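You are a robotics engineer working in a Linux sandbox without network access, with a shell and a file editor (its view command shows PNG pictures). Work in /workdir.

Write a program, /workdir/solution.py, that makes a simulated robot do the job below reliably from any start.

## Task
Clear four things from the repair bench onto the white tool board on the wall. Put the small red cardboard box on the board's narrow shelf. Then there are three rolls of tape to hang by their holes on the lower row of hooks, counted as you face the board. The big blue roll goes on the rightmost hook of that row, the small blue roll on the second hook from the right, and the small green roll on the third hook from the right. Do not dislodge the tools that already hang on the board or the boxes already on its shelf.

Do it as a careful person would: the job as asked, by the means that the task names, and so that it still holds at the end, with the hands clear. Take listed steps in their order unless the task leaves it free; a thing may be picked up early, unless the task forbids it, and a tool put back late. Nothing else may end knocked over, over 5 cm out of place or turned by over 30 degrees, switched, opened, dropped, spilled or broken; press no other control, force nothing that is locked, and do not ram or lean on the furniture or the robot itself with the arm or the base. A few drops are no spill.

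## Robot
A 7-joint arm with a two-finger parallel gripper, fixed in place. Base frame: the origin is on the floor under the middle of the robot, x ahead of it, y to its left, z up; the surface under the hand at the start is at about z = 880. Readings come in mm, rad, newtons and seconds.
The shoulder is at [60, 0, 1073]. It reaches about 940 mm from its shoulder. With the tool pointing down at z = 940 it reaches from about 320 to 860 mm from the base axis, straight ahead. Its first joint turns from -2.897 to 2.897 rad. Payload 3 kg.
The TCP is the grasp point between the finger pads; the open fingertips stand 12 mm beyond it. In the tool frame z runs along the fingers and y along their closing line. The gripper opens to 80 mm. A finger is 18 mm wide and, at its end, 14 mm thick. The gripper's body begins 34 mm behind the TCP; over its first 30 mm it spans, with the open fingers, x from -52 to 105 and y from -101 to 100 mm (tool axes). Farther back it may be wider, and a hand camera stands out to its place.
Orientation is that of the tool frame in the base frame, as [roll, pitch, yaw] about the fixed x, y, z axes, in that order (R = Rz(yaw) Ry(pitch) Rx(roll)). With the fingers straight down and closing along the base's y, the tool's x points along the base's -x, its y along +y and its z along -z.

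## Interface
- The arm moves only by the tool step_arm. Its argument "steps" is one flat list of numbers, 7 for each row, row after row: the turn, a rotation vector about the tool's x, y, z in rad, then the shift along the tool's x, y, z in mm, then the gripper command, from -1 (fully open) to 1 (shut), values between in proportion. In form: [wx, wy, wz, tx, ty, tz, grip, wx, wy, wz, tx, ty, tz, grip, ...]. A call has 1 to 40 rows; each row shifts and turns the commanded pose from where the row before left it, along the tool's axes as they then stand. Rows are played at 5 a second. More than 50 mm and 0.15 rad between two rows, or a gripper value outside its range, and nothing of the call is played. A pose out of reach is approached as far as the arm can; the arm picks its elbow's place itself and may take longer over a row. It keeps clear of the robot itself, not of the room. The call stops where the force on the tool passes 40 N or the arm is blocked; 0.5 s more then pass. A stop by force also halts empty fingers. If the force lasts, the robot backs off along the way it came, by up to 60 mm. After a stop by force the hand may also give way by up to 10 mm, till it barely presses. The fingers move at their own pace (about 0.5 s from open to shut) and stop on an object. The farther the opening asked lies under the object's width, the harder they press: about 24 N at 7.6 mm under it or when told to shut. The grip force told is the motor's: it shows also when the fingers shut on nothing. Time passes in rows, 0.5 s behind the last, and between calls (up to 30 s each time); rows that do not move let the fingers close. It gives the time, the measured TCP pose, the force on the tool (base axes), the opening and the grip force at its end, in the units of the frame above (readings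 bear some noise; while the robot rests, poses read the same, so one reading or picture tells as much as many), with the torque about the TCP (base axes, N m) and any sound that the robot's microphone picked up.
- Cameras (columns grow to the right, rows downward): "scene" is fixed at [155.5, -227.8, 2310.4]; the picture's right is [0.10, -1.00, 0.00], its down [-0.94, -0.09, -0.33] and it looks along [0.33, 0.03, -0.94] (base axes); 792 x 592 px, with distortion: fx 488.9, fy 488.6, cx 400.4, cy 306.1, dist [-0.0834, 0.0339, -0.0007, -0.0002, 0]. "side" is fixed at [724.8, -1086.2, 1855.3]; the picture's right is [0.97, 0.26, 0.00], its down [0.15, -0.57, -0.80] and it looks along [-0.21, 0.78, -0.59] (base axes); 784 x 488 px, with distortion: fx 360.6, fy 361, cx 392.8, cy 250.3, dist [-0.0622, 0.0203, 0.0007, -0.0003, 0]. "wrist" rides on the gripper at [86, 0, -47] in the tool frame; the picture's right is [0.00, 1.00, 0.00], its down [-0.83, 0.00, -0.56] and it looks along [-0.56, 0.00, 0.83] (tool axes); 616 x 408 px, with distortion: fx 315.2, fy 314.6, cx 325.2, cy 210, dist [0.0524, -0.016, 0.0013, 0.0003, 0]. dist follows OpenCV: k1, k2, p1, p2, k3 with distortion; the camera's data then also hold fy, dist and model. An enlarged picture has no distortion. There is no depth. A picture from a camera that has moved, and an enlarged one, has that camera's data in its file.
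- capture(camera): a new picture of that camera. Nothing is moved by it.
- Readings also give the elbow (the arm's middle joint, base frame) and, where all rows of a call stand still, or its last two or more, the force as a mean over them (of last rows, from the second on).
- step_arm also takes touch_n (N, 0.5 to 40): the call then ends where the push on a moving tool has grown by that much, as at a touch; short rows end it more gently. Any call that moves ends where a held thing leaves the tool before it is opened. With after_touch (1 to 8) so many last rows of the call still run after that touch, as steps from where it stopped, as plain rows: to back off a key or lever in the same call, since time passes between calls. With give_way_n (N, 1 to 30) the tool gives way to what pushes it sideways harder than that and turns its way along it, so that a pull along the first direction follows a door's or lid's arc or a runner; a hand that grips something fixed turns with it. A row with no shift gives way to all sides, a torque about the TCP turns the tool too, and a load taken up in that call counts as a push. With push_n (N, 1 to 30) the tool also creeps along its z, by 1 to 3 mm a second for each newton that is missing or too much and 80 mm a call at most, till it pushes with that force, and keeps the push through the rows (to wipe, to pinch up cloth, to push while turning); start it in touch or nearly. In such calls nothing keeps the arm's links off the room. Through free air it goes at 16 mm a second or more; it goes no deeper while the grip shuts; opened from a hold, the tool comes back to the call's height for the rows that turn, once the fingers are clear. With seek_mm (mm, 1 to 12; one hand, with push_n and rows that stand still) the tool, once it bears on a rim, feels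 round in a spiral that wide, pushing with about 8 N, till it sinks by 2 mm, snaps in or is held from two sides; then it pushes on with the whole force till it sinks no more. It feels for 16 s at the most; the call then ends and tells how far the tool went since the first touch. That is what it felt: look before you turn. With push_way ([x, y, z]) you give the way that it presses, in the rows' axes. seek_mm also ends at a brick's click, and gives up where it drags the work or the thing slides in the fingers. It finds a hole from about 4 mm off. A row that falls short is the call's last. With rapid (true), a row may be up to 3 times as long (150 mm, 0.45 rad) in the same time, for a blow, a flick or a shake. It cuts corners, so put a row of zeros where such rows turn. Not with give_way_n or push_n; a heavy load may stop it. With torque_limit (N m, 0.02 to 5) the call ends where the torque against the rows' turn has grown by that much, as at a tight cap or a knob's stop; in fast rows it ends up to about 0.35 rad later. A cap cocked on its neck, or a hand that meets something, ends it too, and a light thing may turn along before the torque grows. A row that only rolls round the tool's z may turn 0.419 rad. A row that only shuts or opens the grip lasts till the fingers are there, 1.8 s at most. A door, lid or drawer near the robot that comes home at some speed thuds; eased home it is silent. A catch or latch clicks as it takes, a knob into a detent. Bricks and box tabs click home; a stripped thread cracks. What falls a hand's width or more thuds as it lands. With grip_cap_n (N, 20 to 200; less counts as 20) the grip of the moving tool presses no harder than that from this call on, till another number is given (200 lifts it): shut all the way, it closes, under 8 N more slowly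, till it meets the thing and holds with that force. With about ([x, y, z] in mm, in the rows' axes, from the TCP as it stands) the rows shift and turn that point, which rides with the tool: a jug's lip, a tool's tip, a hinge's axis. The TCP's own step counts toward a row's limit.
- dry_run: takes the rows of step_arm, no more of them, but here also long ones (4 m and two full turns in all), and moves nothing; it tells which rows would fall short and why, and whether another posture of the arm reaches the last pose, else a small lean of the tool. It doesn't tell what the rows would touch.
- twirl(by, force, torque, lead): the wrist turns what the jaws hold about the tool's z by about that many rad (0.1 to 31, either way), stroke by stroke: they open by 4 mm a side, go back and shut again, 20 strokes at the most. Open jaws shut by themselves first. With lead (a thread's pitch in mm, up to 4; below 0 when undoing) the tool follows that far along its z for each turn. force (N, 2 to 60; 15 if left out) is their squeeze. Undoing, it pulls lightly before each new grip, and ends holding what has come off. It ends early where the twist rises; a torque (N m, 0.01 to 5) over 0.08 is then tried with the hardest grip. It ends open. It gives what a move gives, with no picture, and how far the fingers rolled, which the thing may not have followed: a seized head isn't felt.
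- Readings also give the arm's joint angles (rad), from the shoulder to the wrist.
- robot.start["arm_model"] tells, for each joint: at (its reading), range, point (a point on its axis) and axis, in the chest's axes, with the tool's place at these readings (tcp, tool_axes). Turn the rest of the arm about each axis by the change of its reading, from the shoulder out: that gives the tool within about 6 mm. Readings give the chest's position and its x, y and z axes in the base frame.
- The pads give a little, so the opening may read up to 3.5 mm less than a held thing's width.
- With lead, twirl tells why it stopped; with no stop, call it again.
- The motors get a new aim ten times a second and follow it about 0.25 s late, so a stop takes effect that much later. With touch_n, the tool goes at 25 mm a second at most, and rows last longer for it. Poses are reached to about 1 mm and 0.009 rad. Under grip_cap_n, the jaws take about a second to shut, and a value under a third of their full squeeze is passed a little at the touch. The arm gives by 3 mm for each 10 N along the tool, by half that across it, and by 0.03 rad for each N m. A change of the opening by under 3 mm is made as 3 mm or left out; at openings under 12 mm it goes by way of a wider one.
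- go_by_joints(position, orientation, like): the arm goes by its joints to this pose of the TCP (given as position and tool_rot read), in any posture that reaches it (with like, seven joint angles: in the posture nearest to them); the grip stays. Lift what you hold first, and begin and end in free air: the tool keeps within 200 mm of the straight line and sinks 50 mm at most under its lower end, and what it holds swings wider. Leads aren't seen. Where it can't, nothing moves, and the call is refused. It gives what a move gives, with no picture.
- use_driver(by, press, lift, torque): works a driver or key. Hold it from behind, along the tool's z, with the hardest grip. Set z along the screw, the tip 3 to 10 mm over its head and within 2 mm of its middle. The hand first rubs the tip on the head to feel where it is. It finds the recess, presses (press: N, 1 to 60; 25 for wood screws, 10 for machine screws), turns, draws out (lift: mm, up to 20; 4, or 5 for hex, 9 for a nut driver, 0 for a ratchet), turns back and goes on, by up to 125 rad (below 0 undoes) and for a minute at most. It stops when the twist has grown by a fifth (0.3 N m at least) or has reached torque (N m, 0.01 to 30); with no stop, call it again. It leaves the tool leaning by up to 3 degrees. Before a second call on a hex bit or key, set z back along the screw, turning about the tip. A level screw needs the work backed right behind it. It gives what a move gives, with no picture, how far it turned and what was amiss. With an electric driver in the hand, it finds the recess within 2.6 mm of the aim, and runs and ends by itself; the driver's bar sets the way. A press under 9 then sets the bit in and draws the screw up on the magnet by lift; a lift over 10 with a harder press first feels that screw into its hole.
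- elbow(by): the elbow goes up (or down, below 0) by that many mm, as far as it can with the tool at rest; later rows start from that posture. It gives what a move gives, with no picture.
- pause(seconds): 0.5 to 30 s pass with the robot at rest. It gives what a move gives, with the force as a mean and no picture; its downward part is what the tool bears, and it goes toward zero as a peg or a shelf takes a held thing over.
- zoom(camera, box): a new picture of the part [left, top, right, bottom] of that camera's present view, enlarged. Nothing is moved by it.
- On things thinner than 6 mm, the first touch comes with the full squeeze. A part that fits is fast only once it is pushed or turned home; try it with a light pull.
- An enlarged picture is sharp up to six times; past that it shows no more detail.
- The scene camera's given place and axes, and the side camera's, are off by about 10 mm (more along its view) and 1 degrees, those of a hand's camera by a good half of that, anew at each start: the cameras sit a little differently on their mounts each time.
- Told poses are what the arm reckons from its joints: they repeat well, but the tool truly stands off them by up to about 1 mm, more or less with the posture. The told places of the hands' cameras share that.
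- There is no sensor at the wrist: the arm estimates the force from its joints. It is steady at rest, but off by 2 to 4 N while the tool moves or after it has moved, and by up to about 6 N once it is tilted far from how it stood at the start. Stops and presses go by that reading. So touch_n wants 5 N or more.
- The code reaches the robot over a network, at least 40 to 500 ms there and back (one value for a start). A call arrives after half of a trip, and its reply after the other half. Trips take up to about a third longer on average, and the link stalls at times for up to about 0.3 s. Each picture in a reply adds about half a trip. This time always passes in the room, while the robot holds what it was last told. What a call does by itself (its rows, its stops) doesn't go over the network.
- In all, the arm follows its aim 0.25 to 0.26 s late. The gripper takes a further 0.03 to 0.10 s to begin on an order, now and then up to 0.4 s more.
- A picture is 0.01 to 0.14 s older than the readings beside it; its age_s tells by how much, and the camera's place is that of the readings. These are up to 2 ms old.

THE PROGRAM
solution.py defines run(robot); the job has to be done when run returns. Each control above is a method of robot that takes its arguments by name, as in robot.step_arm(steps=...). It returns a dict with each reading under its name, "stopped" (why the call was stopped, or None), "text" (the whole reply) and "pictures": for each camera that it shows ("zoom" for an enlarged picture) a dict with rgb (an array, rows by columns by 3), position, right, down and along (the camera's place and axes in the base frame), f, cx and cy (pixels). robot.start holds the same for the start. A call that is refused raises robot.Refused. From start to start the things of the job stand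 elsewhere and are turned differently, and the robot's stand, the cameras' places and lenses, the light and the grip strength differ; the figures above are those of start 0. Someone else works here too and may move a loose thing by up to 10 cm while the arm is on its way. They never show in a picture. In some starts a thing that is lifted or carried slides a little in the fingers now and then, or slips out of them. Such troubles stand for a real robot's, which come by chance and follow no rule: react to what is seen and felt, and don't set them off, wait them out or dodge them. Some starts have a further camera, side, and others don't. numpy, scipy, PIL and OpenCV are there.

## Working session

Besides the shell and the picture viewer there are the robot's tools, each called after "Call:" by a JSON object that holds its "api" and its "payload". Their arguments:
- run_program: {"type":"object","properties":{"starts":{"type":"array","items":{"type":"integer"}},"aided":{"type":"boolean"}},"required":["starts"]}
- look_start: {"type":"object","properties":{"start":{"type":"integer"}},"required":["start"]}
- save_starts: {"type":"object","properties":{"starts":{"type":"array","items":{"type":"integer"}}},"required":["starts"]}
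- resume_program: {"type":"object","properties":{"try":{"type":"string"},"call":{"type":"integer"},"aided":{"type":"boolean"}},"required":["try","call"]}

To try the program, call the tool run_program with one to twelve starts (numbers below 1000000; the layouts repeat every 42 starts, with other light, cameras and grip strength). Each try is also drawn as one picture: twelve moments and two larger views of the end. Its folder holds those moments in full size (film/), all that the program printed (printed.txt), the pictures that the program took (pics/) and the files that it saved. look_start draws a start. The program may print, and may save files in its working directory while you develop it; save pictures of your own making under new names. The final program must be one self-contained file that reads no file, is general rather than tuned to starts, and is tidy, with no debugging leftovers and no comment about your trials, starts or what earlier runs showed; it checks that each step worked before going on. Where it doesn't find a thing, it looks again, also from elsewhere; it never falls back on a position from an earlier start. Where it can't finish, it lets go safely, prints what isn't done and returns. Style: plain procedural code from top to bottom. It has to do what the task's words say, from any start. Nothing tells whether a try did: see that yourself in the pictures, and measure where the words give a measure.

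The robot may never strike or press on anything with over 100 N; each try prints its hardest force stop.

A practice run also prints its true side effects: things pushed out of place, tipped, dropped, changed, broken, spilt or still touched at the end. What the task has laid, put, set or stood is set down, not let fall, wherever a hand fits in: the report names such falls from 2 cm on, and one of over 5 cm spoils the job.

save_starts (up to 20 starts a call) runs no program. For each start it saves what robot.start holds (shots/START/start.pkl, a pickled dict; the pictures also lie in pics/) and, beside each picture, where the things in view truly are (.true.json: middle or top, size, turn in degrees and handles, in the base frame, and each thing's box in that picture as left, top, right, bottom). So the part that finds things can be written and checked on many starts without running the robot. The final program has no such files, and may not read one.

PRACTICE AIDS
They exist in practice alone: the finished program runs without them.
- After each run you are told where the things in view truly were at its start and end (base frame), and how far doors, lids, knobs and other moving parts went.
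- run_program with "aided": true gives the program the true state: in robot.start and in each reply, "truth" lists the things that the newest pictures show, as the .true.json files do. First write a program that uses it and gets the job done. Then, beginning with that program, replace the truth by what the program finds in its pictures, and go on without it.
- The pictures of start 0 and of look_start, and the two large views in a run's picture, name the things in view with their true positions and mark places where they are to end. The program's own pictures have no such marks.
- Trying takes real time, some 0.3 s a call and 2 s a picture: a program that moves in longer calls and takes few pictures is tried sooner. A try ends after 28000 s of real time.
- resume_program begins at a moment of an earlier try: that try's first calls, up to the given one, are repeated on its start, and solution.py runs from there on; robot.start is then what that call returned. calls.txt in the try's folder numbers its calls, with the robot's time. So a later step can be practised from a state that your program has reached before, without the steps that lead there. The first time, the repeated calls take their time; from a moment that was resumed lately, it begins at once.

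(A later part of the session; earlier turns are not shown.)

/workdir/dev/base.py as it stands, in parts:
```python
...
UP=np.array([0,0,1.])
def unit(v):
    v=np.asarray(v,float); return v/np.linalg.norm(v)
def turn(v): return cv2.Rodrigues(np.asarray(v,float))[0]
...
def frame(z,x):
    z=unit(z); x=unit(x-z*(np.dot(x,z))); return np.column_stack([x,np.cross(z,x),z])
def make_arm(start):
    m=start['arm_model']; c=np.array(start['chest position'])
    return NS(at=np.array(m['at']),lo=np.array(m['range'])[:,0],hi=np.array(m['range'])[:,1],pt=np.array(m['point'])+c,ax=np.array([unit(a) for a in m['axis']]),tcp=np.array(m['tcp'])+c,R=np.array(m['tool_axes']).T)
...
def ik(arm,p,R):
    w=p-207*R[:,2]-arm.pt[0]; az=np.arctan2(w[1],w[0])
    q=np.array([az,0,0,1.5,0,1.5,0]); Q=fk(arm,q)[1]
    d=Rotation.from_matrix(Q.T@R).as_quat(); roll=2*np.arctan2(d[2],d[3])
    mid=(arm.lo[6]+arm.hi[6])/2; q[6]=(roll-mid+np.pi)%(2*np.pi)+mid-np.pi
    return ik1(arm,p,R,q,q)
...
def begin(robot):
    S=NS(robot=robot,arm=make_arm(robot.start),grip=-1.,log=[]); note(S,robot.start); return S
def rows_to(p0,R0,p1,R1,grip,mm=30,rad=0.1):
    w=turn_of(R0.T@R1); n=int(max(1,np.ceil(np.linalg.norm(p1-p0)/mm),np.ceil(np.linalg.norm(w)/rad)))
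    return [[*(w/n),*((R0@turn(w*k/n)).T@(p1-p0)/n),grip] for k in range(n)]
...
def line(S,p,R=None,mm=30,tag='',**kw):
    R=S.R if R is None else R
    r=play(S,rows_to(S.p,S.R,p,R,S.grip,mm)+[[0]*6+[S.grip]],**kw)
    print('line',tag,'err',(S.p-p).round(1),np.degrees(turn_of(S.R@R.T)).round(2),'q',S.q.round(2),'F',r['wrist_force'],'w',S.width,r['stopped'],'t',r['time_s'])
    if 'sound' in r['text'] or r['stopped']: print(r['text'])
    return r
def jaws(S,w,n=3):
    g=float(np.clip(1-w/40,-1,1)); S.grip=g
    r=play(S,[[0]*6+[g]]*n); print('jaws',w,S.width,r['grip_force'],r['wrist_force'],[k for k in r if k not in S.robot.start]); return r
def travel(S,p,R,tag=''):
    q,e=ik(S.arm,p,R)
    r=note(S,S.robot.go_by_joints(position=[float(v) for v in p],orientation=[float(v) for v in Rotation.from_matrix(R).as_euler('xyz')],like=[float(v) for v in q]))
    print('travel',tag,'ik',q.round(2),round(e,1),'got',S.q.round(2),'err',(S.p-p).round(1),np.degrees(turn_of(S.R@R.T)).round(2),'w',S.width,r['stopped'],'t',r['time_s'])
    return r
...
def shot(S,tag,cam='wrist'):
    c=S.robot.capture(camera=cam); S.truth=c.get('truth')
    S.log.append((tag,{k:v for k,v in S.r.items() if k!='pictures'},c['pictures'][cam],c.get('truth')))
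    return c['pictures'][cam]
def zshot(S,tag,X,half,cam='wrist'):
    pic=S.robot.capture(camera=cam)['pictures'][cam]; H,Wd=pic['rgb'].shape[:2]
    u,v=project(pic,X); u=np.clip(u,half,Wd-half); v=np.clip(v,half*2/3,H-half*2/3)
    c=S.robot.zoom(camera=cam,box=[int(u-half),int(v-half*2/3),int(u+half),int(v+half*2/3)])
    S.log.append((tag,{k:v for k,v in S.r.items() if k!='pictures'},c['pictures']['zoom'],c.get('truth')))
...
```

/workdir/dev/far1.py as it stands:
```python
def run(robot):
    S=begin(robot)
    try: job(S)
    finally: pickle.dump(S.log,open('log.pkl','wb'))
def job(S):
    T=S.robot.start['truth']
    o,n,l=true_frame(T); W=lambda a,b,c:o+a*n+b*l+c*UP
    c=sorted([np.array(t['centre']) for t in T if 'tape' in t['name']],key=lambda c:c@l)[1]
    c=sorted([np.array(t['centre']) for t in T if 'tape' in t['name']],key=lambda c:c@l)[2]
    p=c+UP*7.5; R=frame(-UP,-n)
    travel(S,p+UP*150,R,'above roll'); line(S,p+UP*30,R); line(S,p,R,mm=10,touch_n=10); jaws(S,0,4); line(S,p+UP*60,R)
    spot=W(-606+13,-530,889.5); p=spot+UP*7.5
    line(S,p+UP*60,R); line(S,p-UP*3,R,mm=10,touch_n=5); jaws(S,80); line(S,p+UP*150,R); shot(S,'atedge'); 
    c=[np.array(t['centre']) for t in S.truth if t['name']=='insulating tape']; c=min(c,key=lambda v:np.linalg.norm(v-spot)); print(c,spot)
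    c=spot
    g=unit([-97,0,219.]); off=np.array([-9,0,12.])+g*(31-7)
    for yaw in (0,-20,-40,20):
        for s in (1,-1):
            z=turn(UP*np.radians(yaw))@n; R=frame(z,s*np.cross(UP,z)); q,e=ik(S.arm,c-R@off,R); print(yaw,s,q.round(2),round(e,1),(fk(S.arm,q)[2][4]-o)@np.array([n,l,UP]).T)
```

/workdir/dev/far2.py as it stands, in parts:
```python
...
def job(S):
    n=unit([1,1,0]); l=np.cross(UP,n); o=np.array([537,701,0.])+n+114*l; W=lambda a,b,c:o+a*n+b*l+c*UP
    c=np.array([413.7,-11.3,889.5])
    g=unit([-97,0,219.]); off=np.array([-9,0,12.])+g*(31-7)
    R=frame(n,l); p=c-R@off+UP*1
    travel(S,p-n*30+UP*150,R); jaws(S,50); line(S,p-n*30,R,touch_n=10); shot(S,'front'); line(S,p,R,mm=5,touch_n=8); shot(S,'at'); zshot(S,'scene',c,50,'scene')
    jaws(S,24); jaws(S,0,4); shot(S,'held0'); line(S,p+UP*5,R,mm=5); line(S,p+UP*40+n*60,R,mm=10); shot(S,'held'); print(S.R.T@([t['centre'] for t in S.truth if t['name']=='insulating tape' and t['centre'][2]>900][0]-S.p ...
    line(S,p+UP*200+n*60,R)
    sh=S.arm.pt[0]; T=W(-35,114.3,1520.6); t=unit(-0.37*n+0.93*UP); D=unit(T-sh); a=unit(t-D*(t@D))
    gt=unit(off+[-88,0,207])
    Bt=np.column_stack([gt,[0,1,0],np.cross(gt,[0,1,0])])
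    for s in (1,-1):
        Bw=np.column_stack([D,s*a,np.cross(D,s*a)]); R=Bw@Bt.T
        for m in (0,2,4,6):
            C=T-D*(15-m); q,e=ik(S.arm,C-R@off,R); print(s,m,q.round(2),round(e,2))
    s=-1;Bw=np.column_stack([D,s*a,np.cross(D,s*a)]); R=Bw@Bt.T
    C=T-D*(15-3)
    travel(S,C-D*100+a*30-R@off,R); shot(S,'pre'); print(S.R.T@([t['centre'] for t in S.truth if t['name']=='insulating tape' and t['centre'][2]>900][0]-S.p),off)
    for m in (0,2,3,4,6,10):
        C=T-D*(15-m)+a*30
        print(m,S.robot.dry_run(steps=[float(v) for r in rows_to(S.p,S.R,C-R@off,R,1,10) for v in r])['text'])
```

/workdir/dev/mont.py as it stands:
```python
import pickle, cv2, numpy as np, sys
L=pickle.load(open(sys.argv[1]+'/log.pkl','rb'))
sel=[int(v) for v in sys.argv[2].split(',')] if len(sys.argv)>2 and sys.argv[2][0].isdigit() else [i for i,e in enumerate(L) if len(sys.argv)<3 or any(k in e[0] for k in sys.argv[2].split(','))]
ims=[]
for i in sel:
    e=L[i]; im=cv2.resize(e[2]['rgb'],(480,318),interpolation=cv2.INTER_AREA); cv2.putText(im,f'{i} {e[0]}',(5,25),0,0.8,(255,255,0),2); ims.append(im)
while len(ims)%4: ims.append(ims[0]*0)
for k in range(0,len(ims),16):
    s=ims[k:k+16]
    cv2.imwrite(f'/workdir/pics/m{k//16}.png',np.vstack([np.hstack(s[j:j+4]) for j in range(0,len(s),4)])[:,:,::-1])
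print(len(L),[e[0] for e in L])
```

```bash
cd /workdir; cat > dev/t1.py <<'E'
import sys; sys.path.insert(0,'dev')
from base import *
s=pickle.load(open('shots/7/start.pkl','rb')); arm=make_arm(s)
n=unit([1,1,0]); l=np.cross(UP,n); o=np.array([537,701,0.])+n+114*l; W=lambda a,b,c:o+a*n+b*l+c*UP
g=unit([-97,0,219.]); off=np.array([-9,0,12.])+g*(31-7)
import time
for L in (-560,-620,-680,-740):
  for yaw in (-20,0,20):
    z=turn(UP*np.radians(yaw))@n; R=frame(z,np.cross(UP,z)); out=[]
    for d in (0*n,-30*z,-30*z+60*UP,60*z+150*UP):
        t=time.time(); q,e=ik(arm,W(-593,L,890)-R@off+d,R); out.append(f'{q.round(1)} {e:.0f}')
    print(L,yaw,*out, time.time()-t)
E
python3 dev/t1.py
```

```text
-560 -20 [ 0.7 -1.4 -2.   3.   1.6  0.3 -1.9] 0 [-2.2  0.6  1.2  3.   1.7  1.  -1.8] 56 [-2.6  1.6  1.1  2.8  2.8 -0.2 -3.2] 74 [ 0.7 -1.  -1.2  3.   2.3  0.5 -1.7] 0 0.007344961166381836
-560 0 [-0.8  0.3  0.   2.8  1.6  1.6 -1.5] 0 [-0.9  0.3  0.   2.8  1.5  1.6 -1.5] 0 [-0.9 -0.  -0.   2.9  1.5  1.6 -1.3] 0 [ 0.1 -0.5 -0.6  3.   1.7  1.2 -1.1] 0 0.008218050003051758
-560 20 [-0.8  0.4  0.   2.6  1.2  1.6 -1.4] 0 [-0.9  0.4  0.   2.6  1.1  1.6 -1.4] 0 [-0.9  0.2  0.   2.6  1.2  1.7 -1.3] 0 [-0.6 -0.2 -0.   2.8  1.4  1.7 -1. ] 0 0.0067138671875
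-620 -20 [-0.8  0.2  0.   2.9  2.   1.6 -1.6] 0 [-0.9  0.2  0.   2.9  1.9  1.6 -1.6] 0 [ 0.6 -1.1 -1.6  3.   1.6  0.5 -1.5] 2 [-0.4 -0.3 -0.   2.9  2.2  1.2 -1.1] 0 0.0068242549896240234
-620 0 [-0.8  0.3  0.1  2.7  1.6  1.6 -1.4] 0 [-0.9  0.3  0.   2.7  1.5  1.6 -1.4] 0 [-0.9  0.1  0.   2.7  1.5  1.6 -1.3] 0 [-0.6 -0.2 -0.   2.8  1.7  1.5 -1. ] 0 0.0067517757415771484
-620 20 [-0.8  0.4  0.1  2.4  1.2  1.6 -1.3] 0 [-0.9  0.5  0.1  2.4  1.2  1.7 -1.3] 0 [-0.9  0.3  0.   2.5  1.2  1.7 -1.2] 0 [-0.6 -0.  -0.   2.6  1.4  1.7 -1. ] 0 0.006757020950317383
-680 -20 [-0.8  0.3  0.1  2.7  2.   1.5 -1.5] 0 [-0.9  0.3  0.1  2.7  1.9  1.5 -1.5] 0 [-0.8  0.   0.   2.8  1.9  1.5 -1.3] 0 [-0.5 -0.2 -0.   2.7  2.1  1.2 -1.1] 0 0.006761074066162109
-680 0 [-0.9  0.4  0.1  2.5  1.6  1.5 -1.3] 0 [-0.9  0.4  0.1  2.5  1.5  1.6 -1.3] 0 [-0.9  0.2  0.   2.6  1.5  1.6 -1.2] 0 [-0.6 -0.  -0.   2.6  1.7  1.5 -1. ] 0 0.007257938385009766
-680 20 [-0.9  0.5  0.1  2.2  1.2  1.7 -1.2] 0 [-0.9  0.6  0.1  2.2  1.2  1.7 -1.2] 0 [-0.9  0.4  0.   2.3  1.2  1.7 -1.1] 0 [-0.7  0.1  0.   2.4  1.4  1.7 -1. ] 0 0.007315158843994141
-740 -20 [-0.8  0.4  0.1  2.6  2.   1.5 -1.4] 0 [-0.9  0.4  0.1  2.6  1.9  1.5 -1.4] 0 [-0.8  0.2  0.   2.7  1.9  1.5 -1.3] 0 [-0.5 -0.   0.   2.6  2.1  1.2 -1.1] 0 0.006592988967895508
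-740 0 [-0.9  0.5  0.1  2.3  1.5  1.5 -1.3] 0 [-0.9  0.5  0.1  2.3  1.5  1.6 -1.2] 0 [-0.9  0.3  0.1  2.4  1.5  1.6 -1.1] 0 [-0.7  0.1  0.   2.4  1.7  1.5 -1. ] 0 0.006718158721923828
-740 20 [-0.9  0.6  0.1  2.1  1.2  1.7 -1.1] 0 [-0.9  0.7  0.1  2.   1.2  1.7 -1.1] 0 [-0.9  0.5  0.1  2.1  1.2  1.8 -1. ] 0 [-0.7  0.3  0.   2.2  1.4  1.7 -0.9] 0 0.006693363189697266
```

```bash
cd /workdir; python3 - <<'E'
a=open('dev/far1.py').read().replace('-530','-660'); a=a[:a.index('    g=unit')]
b=open('dev/far2.py').read(); b=b[b.index('    g=unit'):].replace('travel(S,p-n*30+UP*150,R)','travel(S,p-n*30+UP*100,R)')
open('dev/far3.py','w').write(a+b)
E
cat dev/base.py dev/far3.py > solution.py
```

```text
(no output)
```

Call:
{"api": "run_program", "payload": {"starts": [7], "aided": true}}

```text
start 7: the program crashed; ended at 40 s after 26 calls; force stops 1, the hardest at 40 N; side effects: insulating tape is still touched; picture: runs/007_start7/film.png
truly, at the start (base frame, mm): fret wire box middle [377.0, 221.0, 900.0], turned 16.0 degrees; tool board shelf top [457.0, 783.0, 1308.0], turned -45.0 degrees; insulating tape middle [297.0, 184.0, 889.0], turned 135.0 degrees; bottom second tool board hook top [376.0, 863.0, 1503.0], turned -45.0 degrees; insulating tape middle [375.0, 106.0, 889.0], turned 135.0 degrees; bottom third tool board hook top [537.0, 701.0, 1503.0], turned -45.0 degrees; masking tape middle [544.0, -7.0, 892.0], turned 135.0 degrees; bottom right tool board hook top [712.0, 517.0, 1503.0], turned -45.0 degrees; valve heater switch middle [669.0, -109.0, 972.0], turned to -18.0 degrees (shut -18.0, open 18.0); valve type dial middle [728.0, -170.0, 969.0], turned to -50.0 degrees (shut -50.0, open 50.0); solvent dish middle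 [628.0, -192.0, 889.0], turned -45.0 degrees; valve test button middle [799.0, -240.0, 963.0], slid to -0.0 (shut 0.0, open 3.0); valve tester middle [778.0, -141.0, 927.0], turned -45.0 degrees
truly, at the end (base frame, mm): fret wire box middle [377.0, 221.0, 900.0], turned 16.0 degrees; tool board shelf top [457.0, 783.0, 1308.0], turned -45.0 degrees; insulating tape middle [545.0, -64.0, 953.0], turned 134.0 degrees; bottom second tool board hook top [376.0, 863.0, 1503.0], turned -45.0 degrees; insulating tape middle [375.0, 106.0, 889.0], turned 135.0 degrees; bottom third tool board hook top [537.0, 701.0, 1503.0], turned -45.0 degrees; masking tape middle [551.0, 5.0, 892.0], turned 139.0 degrees; bottom right tool board hook top [712.0, 517.0, 1503.0], turned -45.0 degrees; valve heater switch middle [669.0, -109.0, 972.0], turned to -18.0 degrees (shut -18.0, open 18.0); solvent dish middle [628.0, -192.0, 889.0], turned -45.0 degrees; valve type dial middle [728.0, -170.0, 969.0], turned to -50.0 degrees (shut -50.0, open 50.0); clamped jack plug middle [613.0, 164.0, 921.0], turned -45.0 degrees; pentode valve middle [740.0, 75.0, 912.0], turned -45.0 degrees; valve tester middle [778.0, -141.0, 927.0], turned -45.0 degrees; flux brush middle [732.0, -301.0, 896.0], turned 135.0 degrees; triode valve middle [771.0, 106.0, 912.0], turned -45.0 degrees
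truly, parts that move: valve heater switch turns from -18 (shut) to 18 (open) degrees: -18 at the start, -18 to -18 on the way, -18 at the end; valve type dial turns from -50 (shut) to 50 (open) degrees: -50 at the start, -50 to -50 on the way, -50 at the end; valve test button slides from 0 (shut) to 3 (open) mm: -0 at the start, -0 to -0 on the way, -0 at the end; g string tuning peg turns from 0 (shut) to 360 (open) degrees: 0 at the start, 0 to 0 on the way, 0 at the end; b string tuning peg turns from 0 (shut) to 360 (open) degrees: 0 at the start, 0 to 0 on the way, 0 at the end; iron temperature knob turns from -135 (shut) to 135 (open) degrees: -0 at the start, -0 to -0 on the way, -0 at the end; soldering station switch turns from -18 (shut) to 18 (open) degrees: -18 at the start, -18 to -18 on the way, -18 at the end; high e tuning peg turns from 0 (shut) to 360 (open) degrees: 0 at the start, 0 to 0 on the way, 0 at the end
rr [  -3.3   -3.5 -137.1] [-0.17  0.5  -0.41] q [-0.71  0.17  0.09  2.63  1.72  1.49 -1.23] F [-4.7, -3.8, 6.7] w 18.2 stopped in row 3: the force on the tool passed its limit at 40 N (the readings are from after the stop); the commanded pose is now the measured one t 40.1
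time_s: 40.1
position: [506.4, -75.5, 953.4]
tool_rot: [1.579, -0.004, 2.349]
wrist_force: [-4.7, -3.8, 6.7]
wrist_torque: [-0.8, 1.06, 0.1]
width: 18.2
grip_force: 33.9
joint angles: [-0.712, 0.168, 0.091, 2.627, 1.724, 1.491, -1.225]
elbow: [166.1, -81.8, 1371.1]
joints allow a turn about the tool's z of: [3.142, -2.269]
chest position: [0.2, -0.0, 1073.0]
chest axes: [[1.0, 0.0001, -0.0002], [-0.0001, 1.0, 0.0001], [0.0002, -0.0001, 1.0]]
stops so far: 1, the hardest at 40 N
stopped in row 3: the force on the tool passed its limit at 40 N (the readings are from after the stop); the commanded pose is now the measured one
1 0 [ 1.03  0.84  0.73  0.5   1.19  0.29 -0.41] 0.09
1 2 [ 0.96  0.93  1.13  0.5   0.7   0.22 -0.28] 0.07
1 4 [ 0.93  1.08  1.55  0.5   0.01  0.19 -0.  ] 0.3
1 6 [ 0.93  1.08  1.55  0.5   0.    0.19 -0.  ] 2.3
-1 0 [ 1.31  0.79 -0.19  0.5  -1.96  0.46  0.41] 0.1
-1 2 [ 1.08  0.83  0.55  0.5  -2.44  0.57  0.28] 0.08
-1 4 [ 0.97  0.93  1.06  0.5  -2.78  0.62  0.15] 0.82
-1 6 [ 0.97  0.93  1.06  0.5  -2.78  0.62  0.15] 2.82
Traceback (most recent call last):
  File "solution.py", line 92, in run
    try: job(S)
         ~~~^^^
  File "solution.py", line 119, in job
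    travel(S,C-D*100+a*30-R@off,R); shot(S,'pre'); print(S.R.T@([t['centre'] for t in S.truth if t['name']=='insulating tape' and t['centre'][2]>900][0]-S.p),off)
    ~~~~~~^^^^^^^^^^^^^^^^^^^^^^^^
  File "solution.py", line 64, in travel
    r=note(S,S.robot.go_by_joints(position=[float(v) for v in p],orientation=[float(v) for v in Rotation.from_matrix(R).as_euler('xyz')],like=[float(v) for v in q]))
             ~~~~~~~~~~~~~~~~~~~~^^^^^^^^^^^^^^^^^^^^^^^^^^^^^^^^^^^^^^^^^^^^^^^^^^^^^^^^^^^^^^^^^^^^^^^^^^^^^^^^^^^^^^^^^^^^^^^^^^^^^^^^^^^^^^^^^^^^^^^^^^^^^^^^^^^
Refused: it found no way there; nothing moved
```

```bash
cd /workdir; grep -E "^(line|jaws|travel|off|touch|\[)" runs/007_start7/printed.txt | cut -c1-200; python3 dev/mont.py runs/007_start7; cat runs/007_start7/calls.txt | tail -14
```

```text
travel above roll ik [ 0.66 -0.8   0.    2.83  0.    1.1  -0.13] 0.0 got [ 0.65 -0.8   0.01  2.84  0.01  1.1  -0.14] err [-0.1  0.2 -0.2] [ 0.15 -0.02  0.18] w 80.0 None t 2.9
line  err [ 0.2 -0.3  0.6] [-0.02  0.15 -0.39] q [ 0.64 -0.53  0.02  3.01  0.02  0.66 -0.13] F [-0.5, -1.8, 0.6] w 80.0 None t 4.5
line  err [-0.1 -0.6 -0.7] [-0.02  0.15  0.13] q [ 0.64 -0.41  0.02  3.03  0.02  0.52 -0.14] F [1.0, -1.6, 1.9] w 80.0 None t 6.5
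jaws 0 61.4 33.7 [1.0, -1.7, 1.9] ['mean force', "joints allow a turn about the tool's z of"]
line  err [-0.8  0.   0.4] [-0.27 -0.27  0.07] q [ 0.64 -0.63  0.03  2.98  0.02  0.78 -0.13] F [-0.1, -0.7, 0.2] w 61.4 None t 9.6
line  err [ 0.1  0.1 -0.7] [-0.06 -0.06 -0.22] q [ 0.28 -0.11 -0.52  2.51 -0.08  0.73 -0.95] F [0.3, -1.1, 1.0] w 61.4 None t 12.8
line  err [0.5 0.3 1.5] [ 0.06 -0.1   0.3 ] q [ 0.29  0.05 -0.51  2.54  0.04  0.56 -1.05] F [1.5, -1.3, 1.7] w 61.4 stopped in row 8: the force on the tool changed by as much as was asked; the command
jaws 80 80.0 0.0 [1.2, -1.1, 1.1] ['mean force', "joints allow a turn about the tool's z of"]
line  err [-0.4 -0.1  0.8] [-0.02 -0.02  0.3 ] q [ 0.25 -0.28 -0.46  2.4  -0.15  0.99 -0.91] F [2.3, -1.3, -1.2] w 80.0 None t 19.7
[ 505. -103.  889.] [ 504.47308807 -103.68751699  889.5       ]
travel  ik [-0.88  0.05  0.01  2.66  1.49  1.61 -1.14] 0.0 got [-0.85  0.05 -0.03  2.66  1.49  1.61 -1.14] err [ 0.4  0.4 -0.2] [-0.01  0.01  0.28] w 80.0 None t 22.9
jaws 50 49.9 0.1 [2.1, 0.6, 0.9] ['mean force', "joints allow a turn about the tool's z of"]
line  err [-0.  -0.1 -0.1] [-0.01  0.01 -0.3 ] q [-0.84  0.38 -0.03  2.56  1.5   1.6  -1.37] F [1.7, 0.4, 2.1] w 49.9 None t 29.2
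line  err [-0.  -0.  -0.1] [-0.01  0.01  0.33] q [-0.79  0.38  0.01  2.56  1.56  1.57 -1.37] F [0.6, -0.8, 1.4] w 49.9 None t 31.6
jaws 24 24.0 0.1 [0.6, -0.8, 1.3] ['mean force', "joints allow a turn about the tool's z of"]
jaws 0 18.2 33.9 [0.7, -0.8, 1.7] ['mean force', "joints allow a turn about the tool's z of"]
line  err [-0.2 -0.1  0. ] [-0.01  0.01 -0.18] q [-0.8   0.36  0.01  2.57  1.57  1.57 -1.36] F [1.5, 0.3, 0.8] w 18.2 None t 36.6
line  err [-2.8 -3.2 -0.8] [-0.61  0.78 -0.47] q [-0.71  0.24  0.09  2.6   1.72  1.48 -1.28] F [-5.3, -7.3, -0.6] w 18.2 None t 38.9
[-18.7362366   -0.06007288  35.02127681] [-18.71942451   0.          33.94385534]
line  err [  -3.3   -3.5 -137.1] [-0.17  0.5  -0.41] q [-0.71  0.17  0.09  2.63  1.72  1.49 -1.23] F [-4.7, -3.8, 6.7] w 18.2 stopped in row 3: the force on the tool passed its limit at 40 N (the read
6 ['atedge', 'front', 'at', 'scene', 'held0', 'held']
12 24.3 s step_arm
13 29.2 s step_arm
14 29.3 s capture
15 31.6 s step_arm
16 31.7 s capture
17 31.9 s capture
18 32.1 s zoom
19 33.6 s step_arm
20 35.2 s step_arm
21 35.4 s capture
22 36.6 s step_arm
23 38.9 s step_arm
24 39.0 s capture
25 40.1 s step_arm
```

View /workdir/pics/m0.png

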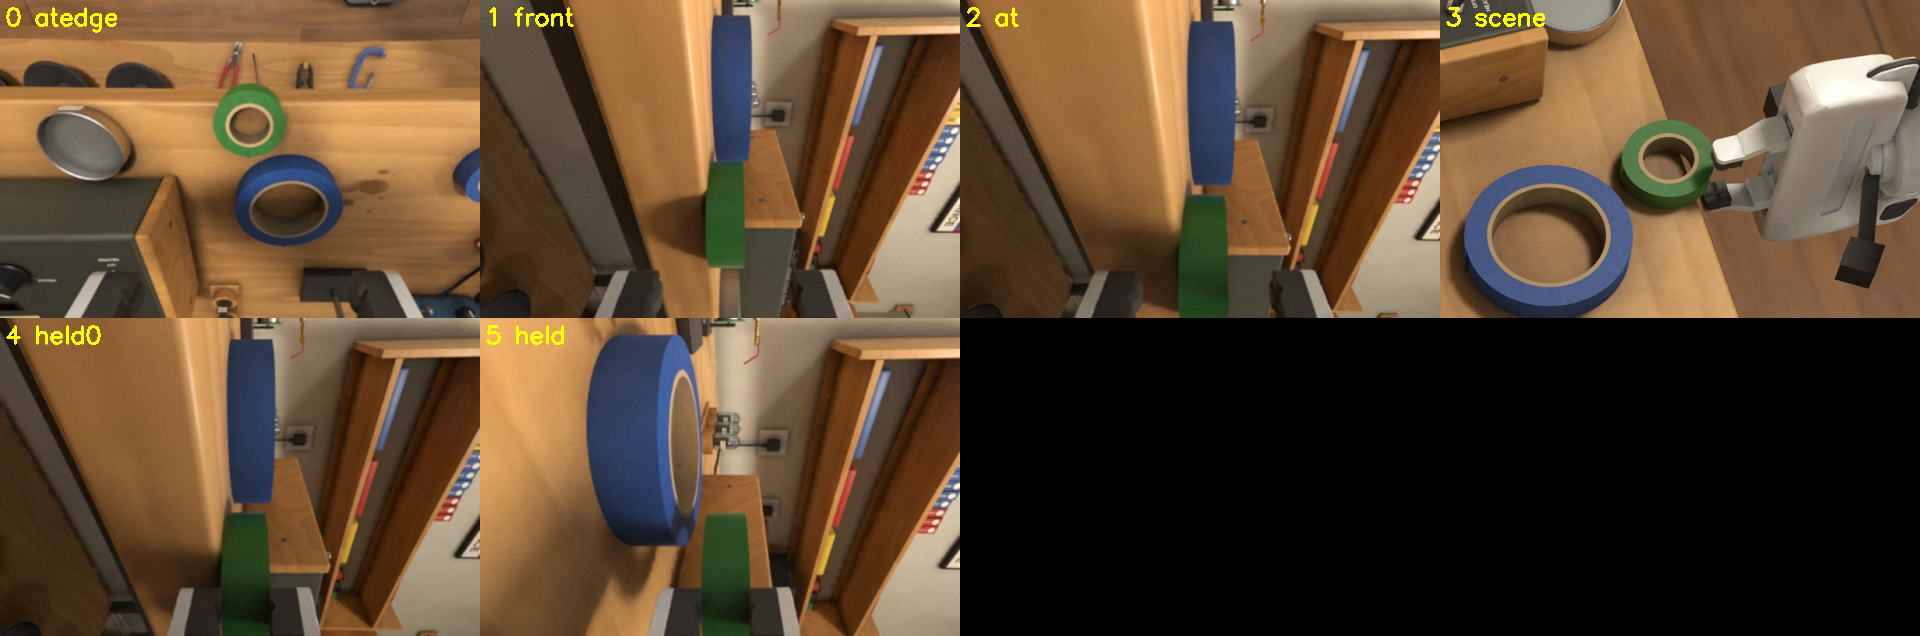

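```bash
cd /workdir; cat > dev/far4.py <<'E'
def run(robot):
    S=begin(robot) if 'arm_model' in robot.start else None
    try: job(S)
    finally: pickle.dump(S.log,open('log.pkl','wb'))
def job(S):
    S.grip=1.
    n=unit([1,1,0]); l=np.cross(UP,n); o=np.array([537,701,0.])+n+114*l; W=lambda a,b,c:o+a*n+b*l+c*UP
    g=unit([-97,0,219.]); off=np.array([-9,0,12.])+g*(31-7)
    line(S,S.p+UP*200)
    sh=S.arm.pt[0]; T=W(-35,114.3,1520.6); t=unit(-0.37*n+0.93*UP); D=unit(T-sh); a=unit(t-D*(t@D))
    gt=unit(off+[-88,0,207])
    Bt=np.column_stack([gt,[0,1,0],np.cross(gt,[0,1,0])])
    s=1;Bw=np.column_stack([D,s*a,np.cross(D,s*a)]); R=Bw@Bt.T
    C=T-D*(15-3)
    travel(S,W(-400,-300,1300),frame(n,l))
    travel(S,C-D*100+a*30-R@off,R); shot(S,'pre'); print(S.R.T@([t['centre'] for t in S.truth if t['name']=='insulating tape' and t['centre'][2]>900][0]-S.p),off)
    for m in (0,2,3,4,6,10):
        C=T-D*(15-m)+a*30
        print(m,S.robot.dry_run(steps=[float(v) for r in rows_to(S.p,S.R,C-R@off,R,1,10) for v in r])['text'])
    C=T-D*(15-3)+a*25
    line(S,C-R@off,R,mm=10); print('reach',np.linalg.norm(S.p+S.R@off-sh)+15,np.linalg.norm(T-sh)); shot(S,'over'); zshot(S,'scene',T,45,'scene')
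    line(S,C-R@off,R,mm=10); print('reach',np.linalg.norm(S.p+S.R@off-sh)+15,np.linalg.norm(T-sh))
    for k in (12,4,-4,-10):
        C=T-D*(15-3)+a*k
        line(S,C-R@off,R,mm=3); print('reach',np.linalg.norm(S.p+S.R@off-sh)+15,np.linalg.norm(T-sh)); shot(S,f'down{k}')
    zshot(S,'scene',T,45,'scene');zshot(S,'side',T,65,'side')
E
cat dev/base.py dev/far4.py > solution.py
```

```text
(no output)
```

Call:
{"api": "resume_program", "payload": {"try": "runs/007_start7", "call": 22, "aided": true}}

```text
start 7: the program ran to its end; ended at 60 s after 27 calls; force stops 0; side effects: insulating tape is still touched; picture: runs/008_start7/film.png
truly, at the start (base frame, mm): fret wire box middle [377.0, 221.0, 900.0], turned 16.0 degrees; tool board shelf top [457.0, 783.0, 1308.0], turned -45.0 degrees; insulating tape middle [297.0, 184.0, 889.0], turned 135.0 degrees; bottom second tool board hook top [376.0, 863.0, 1503.0], turned -45.0 degrees; insulating tape middle [375.0, 106.0, 889.0], turned 135.0 degrees; bottom third tool board hook top [537.0, 701.0, 1503.0], turned -45.0 degrees; masking tape middle [544.0, -7.0, 892.0], turned 135.0 degrees; bottom right tool board hook top [712.0, 517.0, 1503.0], turned -45.0 degrees; valve heater switch middle [669.0, -109.0, 972.0], turned to -18.0 degrees (shut -18.0, open 18.0); valve type dial middle [728.0, -170.0, 969.0], turned to -50.0 degrees (shut -50.0, open 50.0); solvent dish middle [628.0, -192.0, 889.0], turned -45.0 degrees; valve test button middle [799.0, -240.0, 963.0], slid to -0.0 (shut 0.0, open 3.0); valve tester middle [778.0, -141.0, 927.0], turned -45.0 degrees
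truly, at the end (base frame, mm): fret wire box middle [377.0, 221.0, 900.0], turned 16.0 degrees; tool board shelf top [457.0, 783.0, 1308.0], turned -45.0 degrees; insulating tape middle [351.0, 833.0, 1507.0], turned 179.0 degrees; bottom second tool board hook top [376.0, 863.0, 1503.0], turned -45.0 degrees; insulating tape middle [375.0, 106.0, 889.0], turned 135.0 degrees; bottom third tool board hook top [537.0, 701.0, 1503.0], turned -45.0 degrees; masking tape middle [544.0, -7.0, 892.0], turned 135.0 degrees; bottom right tool board hook top [712.0, 517.0, 1503.0], turned -45.0 degrees; screw box middle [421.0, 820.0, 1330.0], turned -42.0 degrees; sleeving box middle [351.0, 889.0, 1323.0], turned -44.0 degrees; flat screwdriver middle [344.0, 938.0, 1607.0], turned 1.0 degrees; screw box middle [472.0, 769.0, 1330.0], turned -48.0 degrees; rubber mallet middle [189.0, 1036.0, 1556.0], turned -136.0 degrees; nut driver middle [612.0, 668.0, 1599.0], turned -120.0 degrees
truly, parts that move: valve heater switch turns from -18 (shut) to 18 (open) degrees: -18 at the start, -18 to -18 on the way, -18 at the end; valve type dial turns from -50 (shut) to 50 (open) degrees: -50 at the start, -50 to -50 on the way, -50 at the end; valve test button slides from 0 (shut) to 3 (open) mm: -0 at the start, -0 to -0 on the way, -0 at the end; g string tuning peg turns from 0 (shut) to 360 (open) degrees: 0 at the start, 0 to 0 on the way, 0 at the end; b string tuning peg turns from 0 (shut) to 360 (open) degrees: 0 at the start, 0 to 0 on the way, 0 at the end; iron temperature knob turns from -135 (shut) to 135 (open) degrees: -0 at the start, -0 to -0 on the way, -0 at the end; soldering station switch turns from -18 (shut) to 18 (open) degrees: -18 at the start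, -18 to -18 on the way, -18 at the end; high e tuning peg turns from 0 (shut) to 360 (open) degrees: 0 at the start, 0 to 0 on the way, 0 at the end
line  err [0.  0.5 0.1] [ 0.08 -0.08 -0.  ] q [-0.77 -0.26 -0.01  2.7   1.57  1.57 -0.86] F [1.9, 1.2, 0.8] w 18.2 None t 38.9
travel  ik [ 0.81 -0.72 -0.16  2.9  -0.21 -0.5   1.65] 42.4 got [ 0.26 -0.9   0.45  2.59  2.42  0.33 -0.51] err [-0.8  0.5 -0.2] [-0.09  0.09  0.1 ] w 18.2 None t 41.8
travel  ik [ 1.15  0.17  0.07  1.4   2.26  0.58 -0.96] 0.0 got [ 1.12  0.17  0.09  1.4   2.26  0.58 -0.96] err [-0.   0.2  0.2] [ 0.14 -0.05  0.24] w 18.2 None t 44.6
[-19.16853297  -0.70159506  35.6564876 ] [-18.71942451   0.          33.94385534]
0 every row is in reach
2 every row is in reach
3 every row is in reach
4 every row is in reach
6 would fall short: row 11 (row 11: the arm is stretched; short by 5.0 mm and 0.0 rad; no clear posture reaches the last pose from here)
10 would fall short: row 11 (row 11: the arm is stretched; short by 10.0 mm and 0.0 rad; no clear posture reaches the last pose from here)
line  err [ 0.6 -0.9  0.1] [-0.02 -0.16 -0.22] q [ 1.    0.93  1.1   0.44  0.57  0.24 -0.14] F [-0.3, 1.5, -1.4] w 18.2 None t 51.2
reach 996.7866307047933 994.0144115852778
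line  err [ 0.6 -0.2 -0.8] [-0.34  0.36 -0.21] q [ 0.99  0.94  1.14  0.44  0.51  0.23 -0.1 ] F [0.0, 1.3, -3.1] w 18.2 None t 52.8
reach 996.9295134624916 994.0144115852778
line  err [-0.7 -0.   0.8] [0.36 0.12 0.31] q [ 0.98  0.98  1.25  0.44  0.43  0.23 -0.13] F [1.4, 0.2, -1.3] w 18.2 None t 54.6
reach 997.2313058650974 994.0144115852778
line  err [ 0.2  0.3 -0.1] [-0.13 -0.04 -0.14] q [ 0.91  1.03  1.45  0.53  0.17  0.18 -0.06] F [0.4, 2.6, -1.7] w 18.2 None t 56.2
reach 997.2878447160913 994.0144115852778
line  err [0.3 0.5 0. ] [-0.24 -0.04 -0.29] q [ 0.92  1.05  1.46  0.52  0.17  0.18 -0.08] F [-0.1, 0.6, -0.8] w 18.2 None t 57.9
reach 997.525276828924 994.0144115852778
line  err [ 0.1 -0.3  0.6] [ 0.36 -0.16  0.08] q [ 0.9   1.06  1.5   0.55  0.19  0.18 -0.13] F [2.0, 1.6, -3.1] w 18.2 None t 59.3
reach 997.1023186418026 994.0144115852778
```

```bash
cd /workdir; python3 dev/mont.py runs/008_start7; cat runs/008_start7/calls.txt | tail -22
```

```text
9 ['pre', 'over', 'scene', 'down12', 'down4', 'down-4', 'down-10', 'scene', 'side']
28 45.0 s dry_run
29 45.1 s dry_run
30 45.3 s dry_run
31 45.4 s dry_run
32 45.5 s dry_run
33 51.2 s step_arm
34 51.3 s capture
35 51.5 s capture
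36 51.7 s zoom
37 52.8 s step_arm
38 54.6 s step_arm
39 54.8 s capture
40 56.2 s step_arm
41 56.4 s capture
42 57.9 s step_arm
43 58.0 s capture
44 59.3 s step_arm
45 59.4 s capture
46 59.6 s capture
47 59.8 s zoom
48 60.0 s capture
49 60.2 s zoom
```

View /workdir/pics/m0.png

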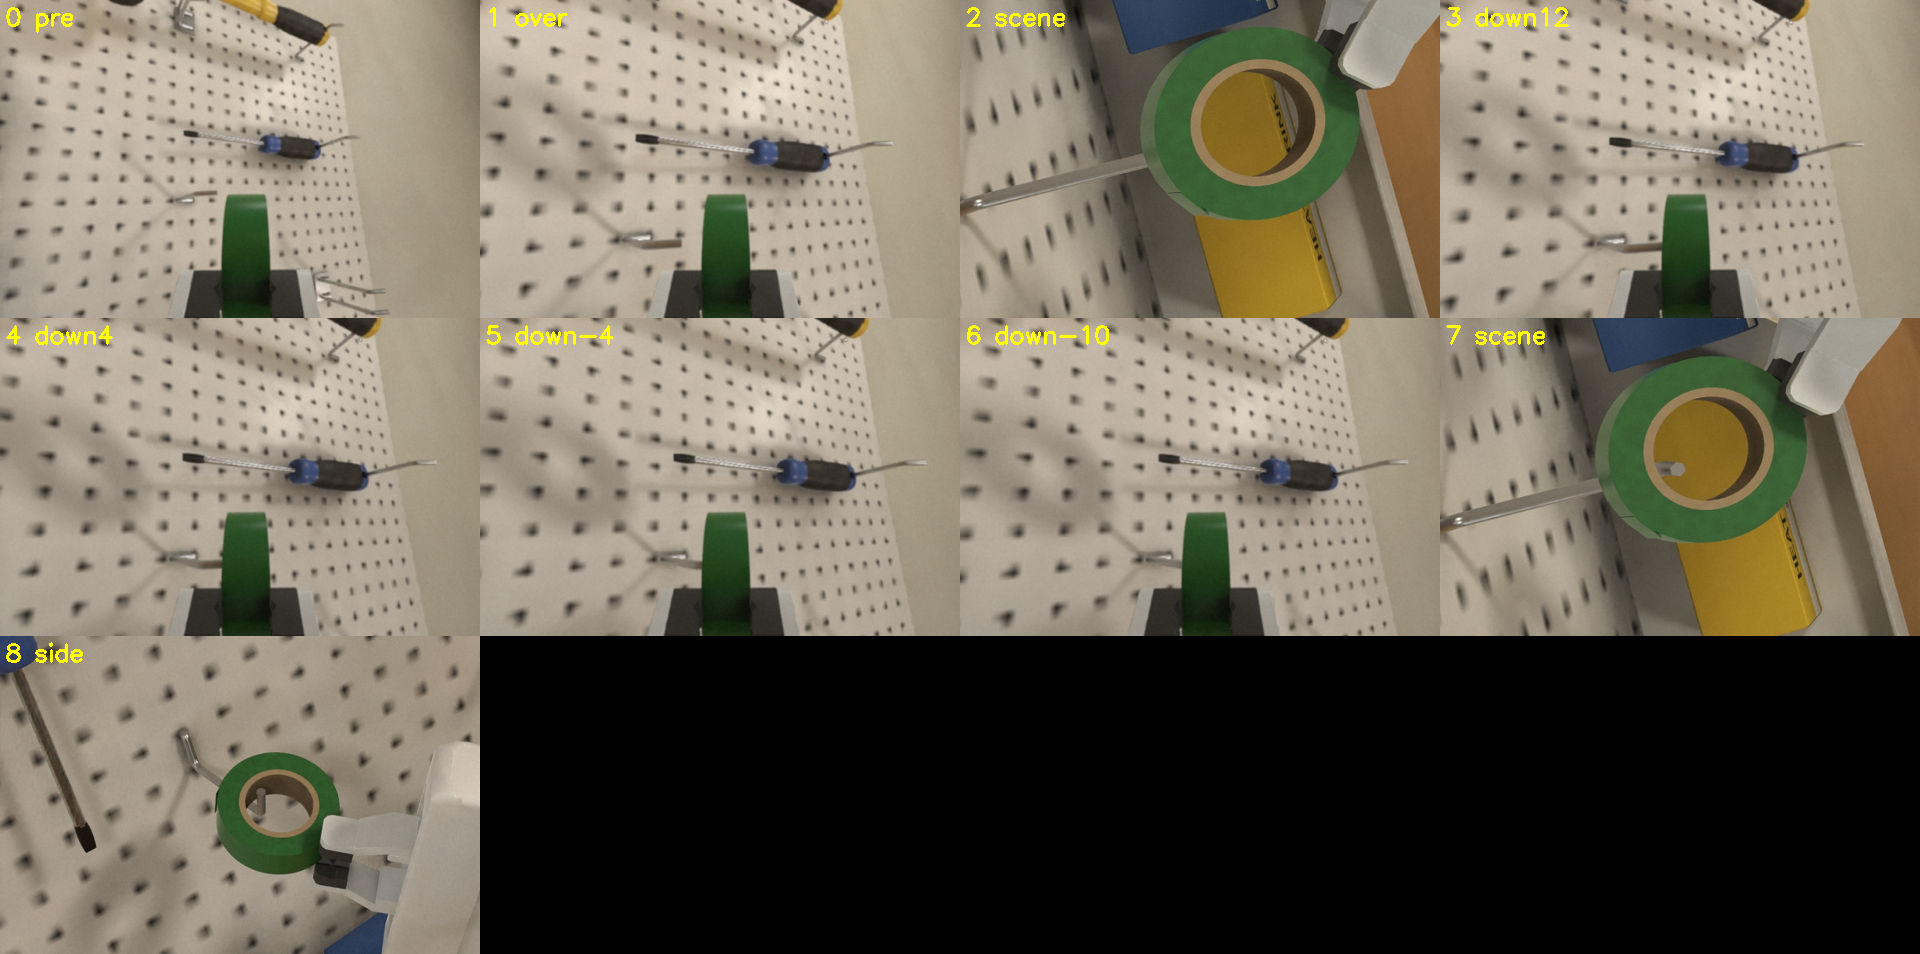

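```bash
cd /workdir; cat > dev/far5.py <<'E'
def run(robot):
    S=begin(robot)
    try: job(S)
    finally: pickle.dump(S.log,open('log.pkl','wb'))
def job(S):
    S.grip=1.
    n=unit([1,1,0]); l=np.cross(UP,n); o=np.array([537,701,0.])+n+114*l; W=lambda a,b,c:o+a*n+b*l+c*UP
    T=W(-35,114.3,1520.6)
    def tell():
        zshot(S,'side',T,65,'side'); print([(((np.array(t['centre'])-o)@np.array([n,l,UP]).T).round(1),t['tilt'],t['yaw']) for t in S.log[-1][3] if t['name']=='insulating tape' and t['centre'][2]>900])
    line(S,S.p-S.R[:,1]*2,mm=3); tell()
    for w in (26,36,50,80):
        jaws(S,w); tell()
    line(S,S.p-S.R[:,2]*80); tell(); shot(S,'after')
    S.robot.pause(seconds=5); tell()
E
cat dev/base.py dev/far5.py > solution.py
```

```text
(no output)
```

Call:
{"api": "resume_program", "payload": {"try": "runs/008_start7", "call": 44, "aided": true}}

```text
start 7: the program ran to its end; ended at 76 s after 22 calls; force stops 0; side effects: none; picture: runs/009_start7/film.png
truly, at the start (base frame, mm): fret wire box middle [377.0, 221.0, 900.0], turned 16.0 degrees; tool board shelf top [457.0, 783.0, 1308.0], turned -45.0 degrees; insulating tape middle [297.0, 184.0, 889.0], turned 135.0 degrees; bottom second tool board hook top [376.0, 863.0, 1503.0], turned -45.0 degrees; insulating tape middle [375.0, 106.0, 889.0], turned 135.0 degrees; bottom third tool board hook top [537.0, 701.0, 1503.0], turned -45.0 degrees; masking tape middle [544.0, -7.0, 892.0], turned 135.0 degrees; bottom right tool board hook top [712.0, 517.0, 1503.0], turned -45.0 degrees; valve heater switch middle [669.0, -109.0, 972.0], turned to -18.0 degrees (shut -18.0, open 18.0); valve type dial middle [728.0, -170.0, 969.0], turned to -50.0 degrees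 (shut -50.0, open 50.0); solvent dish middle [628.0, -192.0, 889.0], turned -45.0 degrees; valve test button middle [799.0, -240.0, 963.0], slid to -0.0 (shut 0.0, open 3.0); valve tester middle [778.0, -141.0, 927.0], turned -45.0 degrees
truly, at the end (base frame, mm): fret wire box middle [377.0, 221.0, 900.0], turned 16.0 degrees; tool board shelf top [457.0, 783.0, 1308.0], turned -45.0 degrees; insulating tape middle [389.0, 877.0, 1485.0], turned 140.0 degrees; bottom second tool board hook top [376.0, 863.0, 1503.0], turned -45.0 degrees; insulating tape middle [375.0, 106.0, 889.0], turned 135.0 degrees; bottom third tool board hook top [537.0, 701.0, 1503.0], turned -45.0 degrees; masking tape middle [544.0, -7.0, 892.0], turned 135.0 degrees; bottom right tool board hook top [712.0, 517.0, 1503.0], turned -45.0 degrees; screw box middle [421.0, 820.0, 1330.0], turned -42.0 degrees; screw box middle [472.0, 769.0, 1330.0], turned -48.0 degrees; sleeving box middle [351.0, 889.0, 1323.0], turned -44.0 degrees; flat screwdriver middle [344.0, 938.0, 1607.0], turned 1.0 degrees; nut driver middle [612.0, 668.0, 1599.0], turned -120.0 degrees; rubber mallet middle [189.0, 1036.0, 1556.0], turned -136.0 degrees
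truly, parts that move: valve heater switch turns from -18 (shut) to 18 (open) degrees: -18 at the start, -18 to -18 on the way, -18 at the end; valve type dial turns from -50 (shut) to 50 (open) degrees: -50 at the start, -50 to -50 on the way, -50 at the end; valve test button slides from 0 (shut) to 3 (open) mm: -0 at the start, -0 to -0 on the way, -0 at the end; g string tuning peg turns from 0 (shut) to 360 (open) degrees: 0 at the start, 0 to 0 on the way, 0 at the end; d string tuning peg turns from 0 (shut) to 360 (open) degrees: -0 at the start, -0 to -0 on the way, -0 at the end; b string tuning peg turns from 0 (shut) to 360 (open) degrees: 0 at the start, 0 to 0 on the way, 0 at the end; a string tuning peg turns from 0 (shut) to 360 (open) degrees: -0 at the start, -0 to -0 on the way, -0 at the end; iron temperature knob turns from -135 (shut) to 135 (open) degrees: -0 at the start, -0 to -0 on the way, -0 at the end
line  err [ 0.5 -0.8  1.3] [ 0.38 -0.18 -0.16] q [ 0.9   1.06  1.5   0.54  0.2   0.18 -0.14] F [0.7, 0.6, -0.3] w 18.2 None t 59.8
[(array([ -42. ,  115.1, 1505. ]), 29, -174.0)]
jaws 26 26.2 0.1 [1.3, 0.3, -2.0] ['mean force']
[(array([  18.8,  115.1, 1485. ]), 87, 140.0)]
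jaws 36 36.2 0.1 [1.3, 0.3, -2.0] ['mean force']
[(array([  18.8,  115.1, 1485. ]), 87, 140.0)]
jaws 50 50.2 0.0 [1.3, 0.3, -2.0] ['mean force']
[(array([  18.8,  115.1, 1485. ]), 87, 140.0)]
jaws 80 80.0 0.0 [1.3, 0.3, -2.0] ['mean force']
[(array([  18.8,  115.1, 1485. ]), 87, 140.0)]
line  err [ 0.6 -0.3  0. ] [0. 0. 0.] q [ 0.34  1.16  1.9   1.35  0.45 -0.14 -0.49] F [0.5, 1.9, -1.3] w 80.0 None t 68.9
[(array([  18.8,  115.1, 1485. ]), 87, 140.0)]
[(array([  18.8,  115.1, 1485. ]), 87, 140.0)]
```

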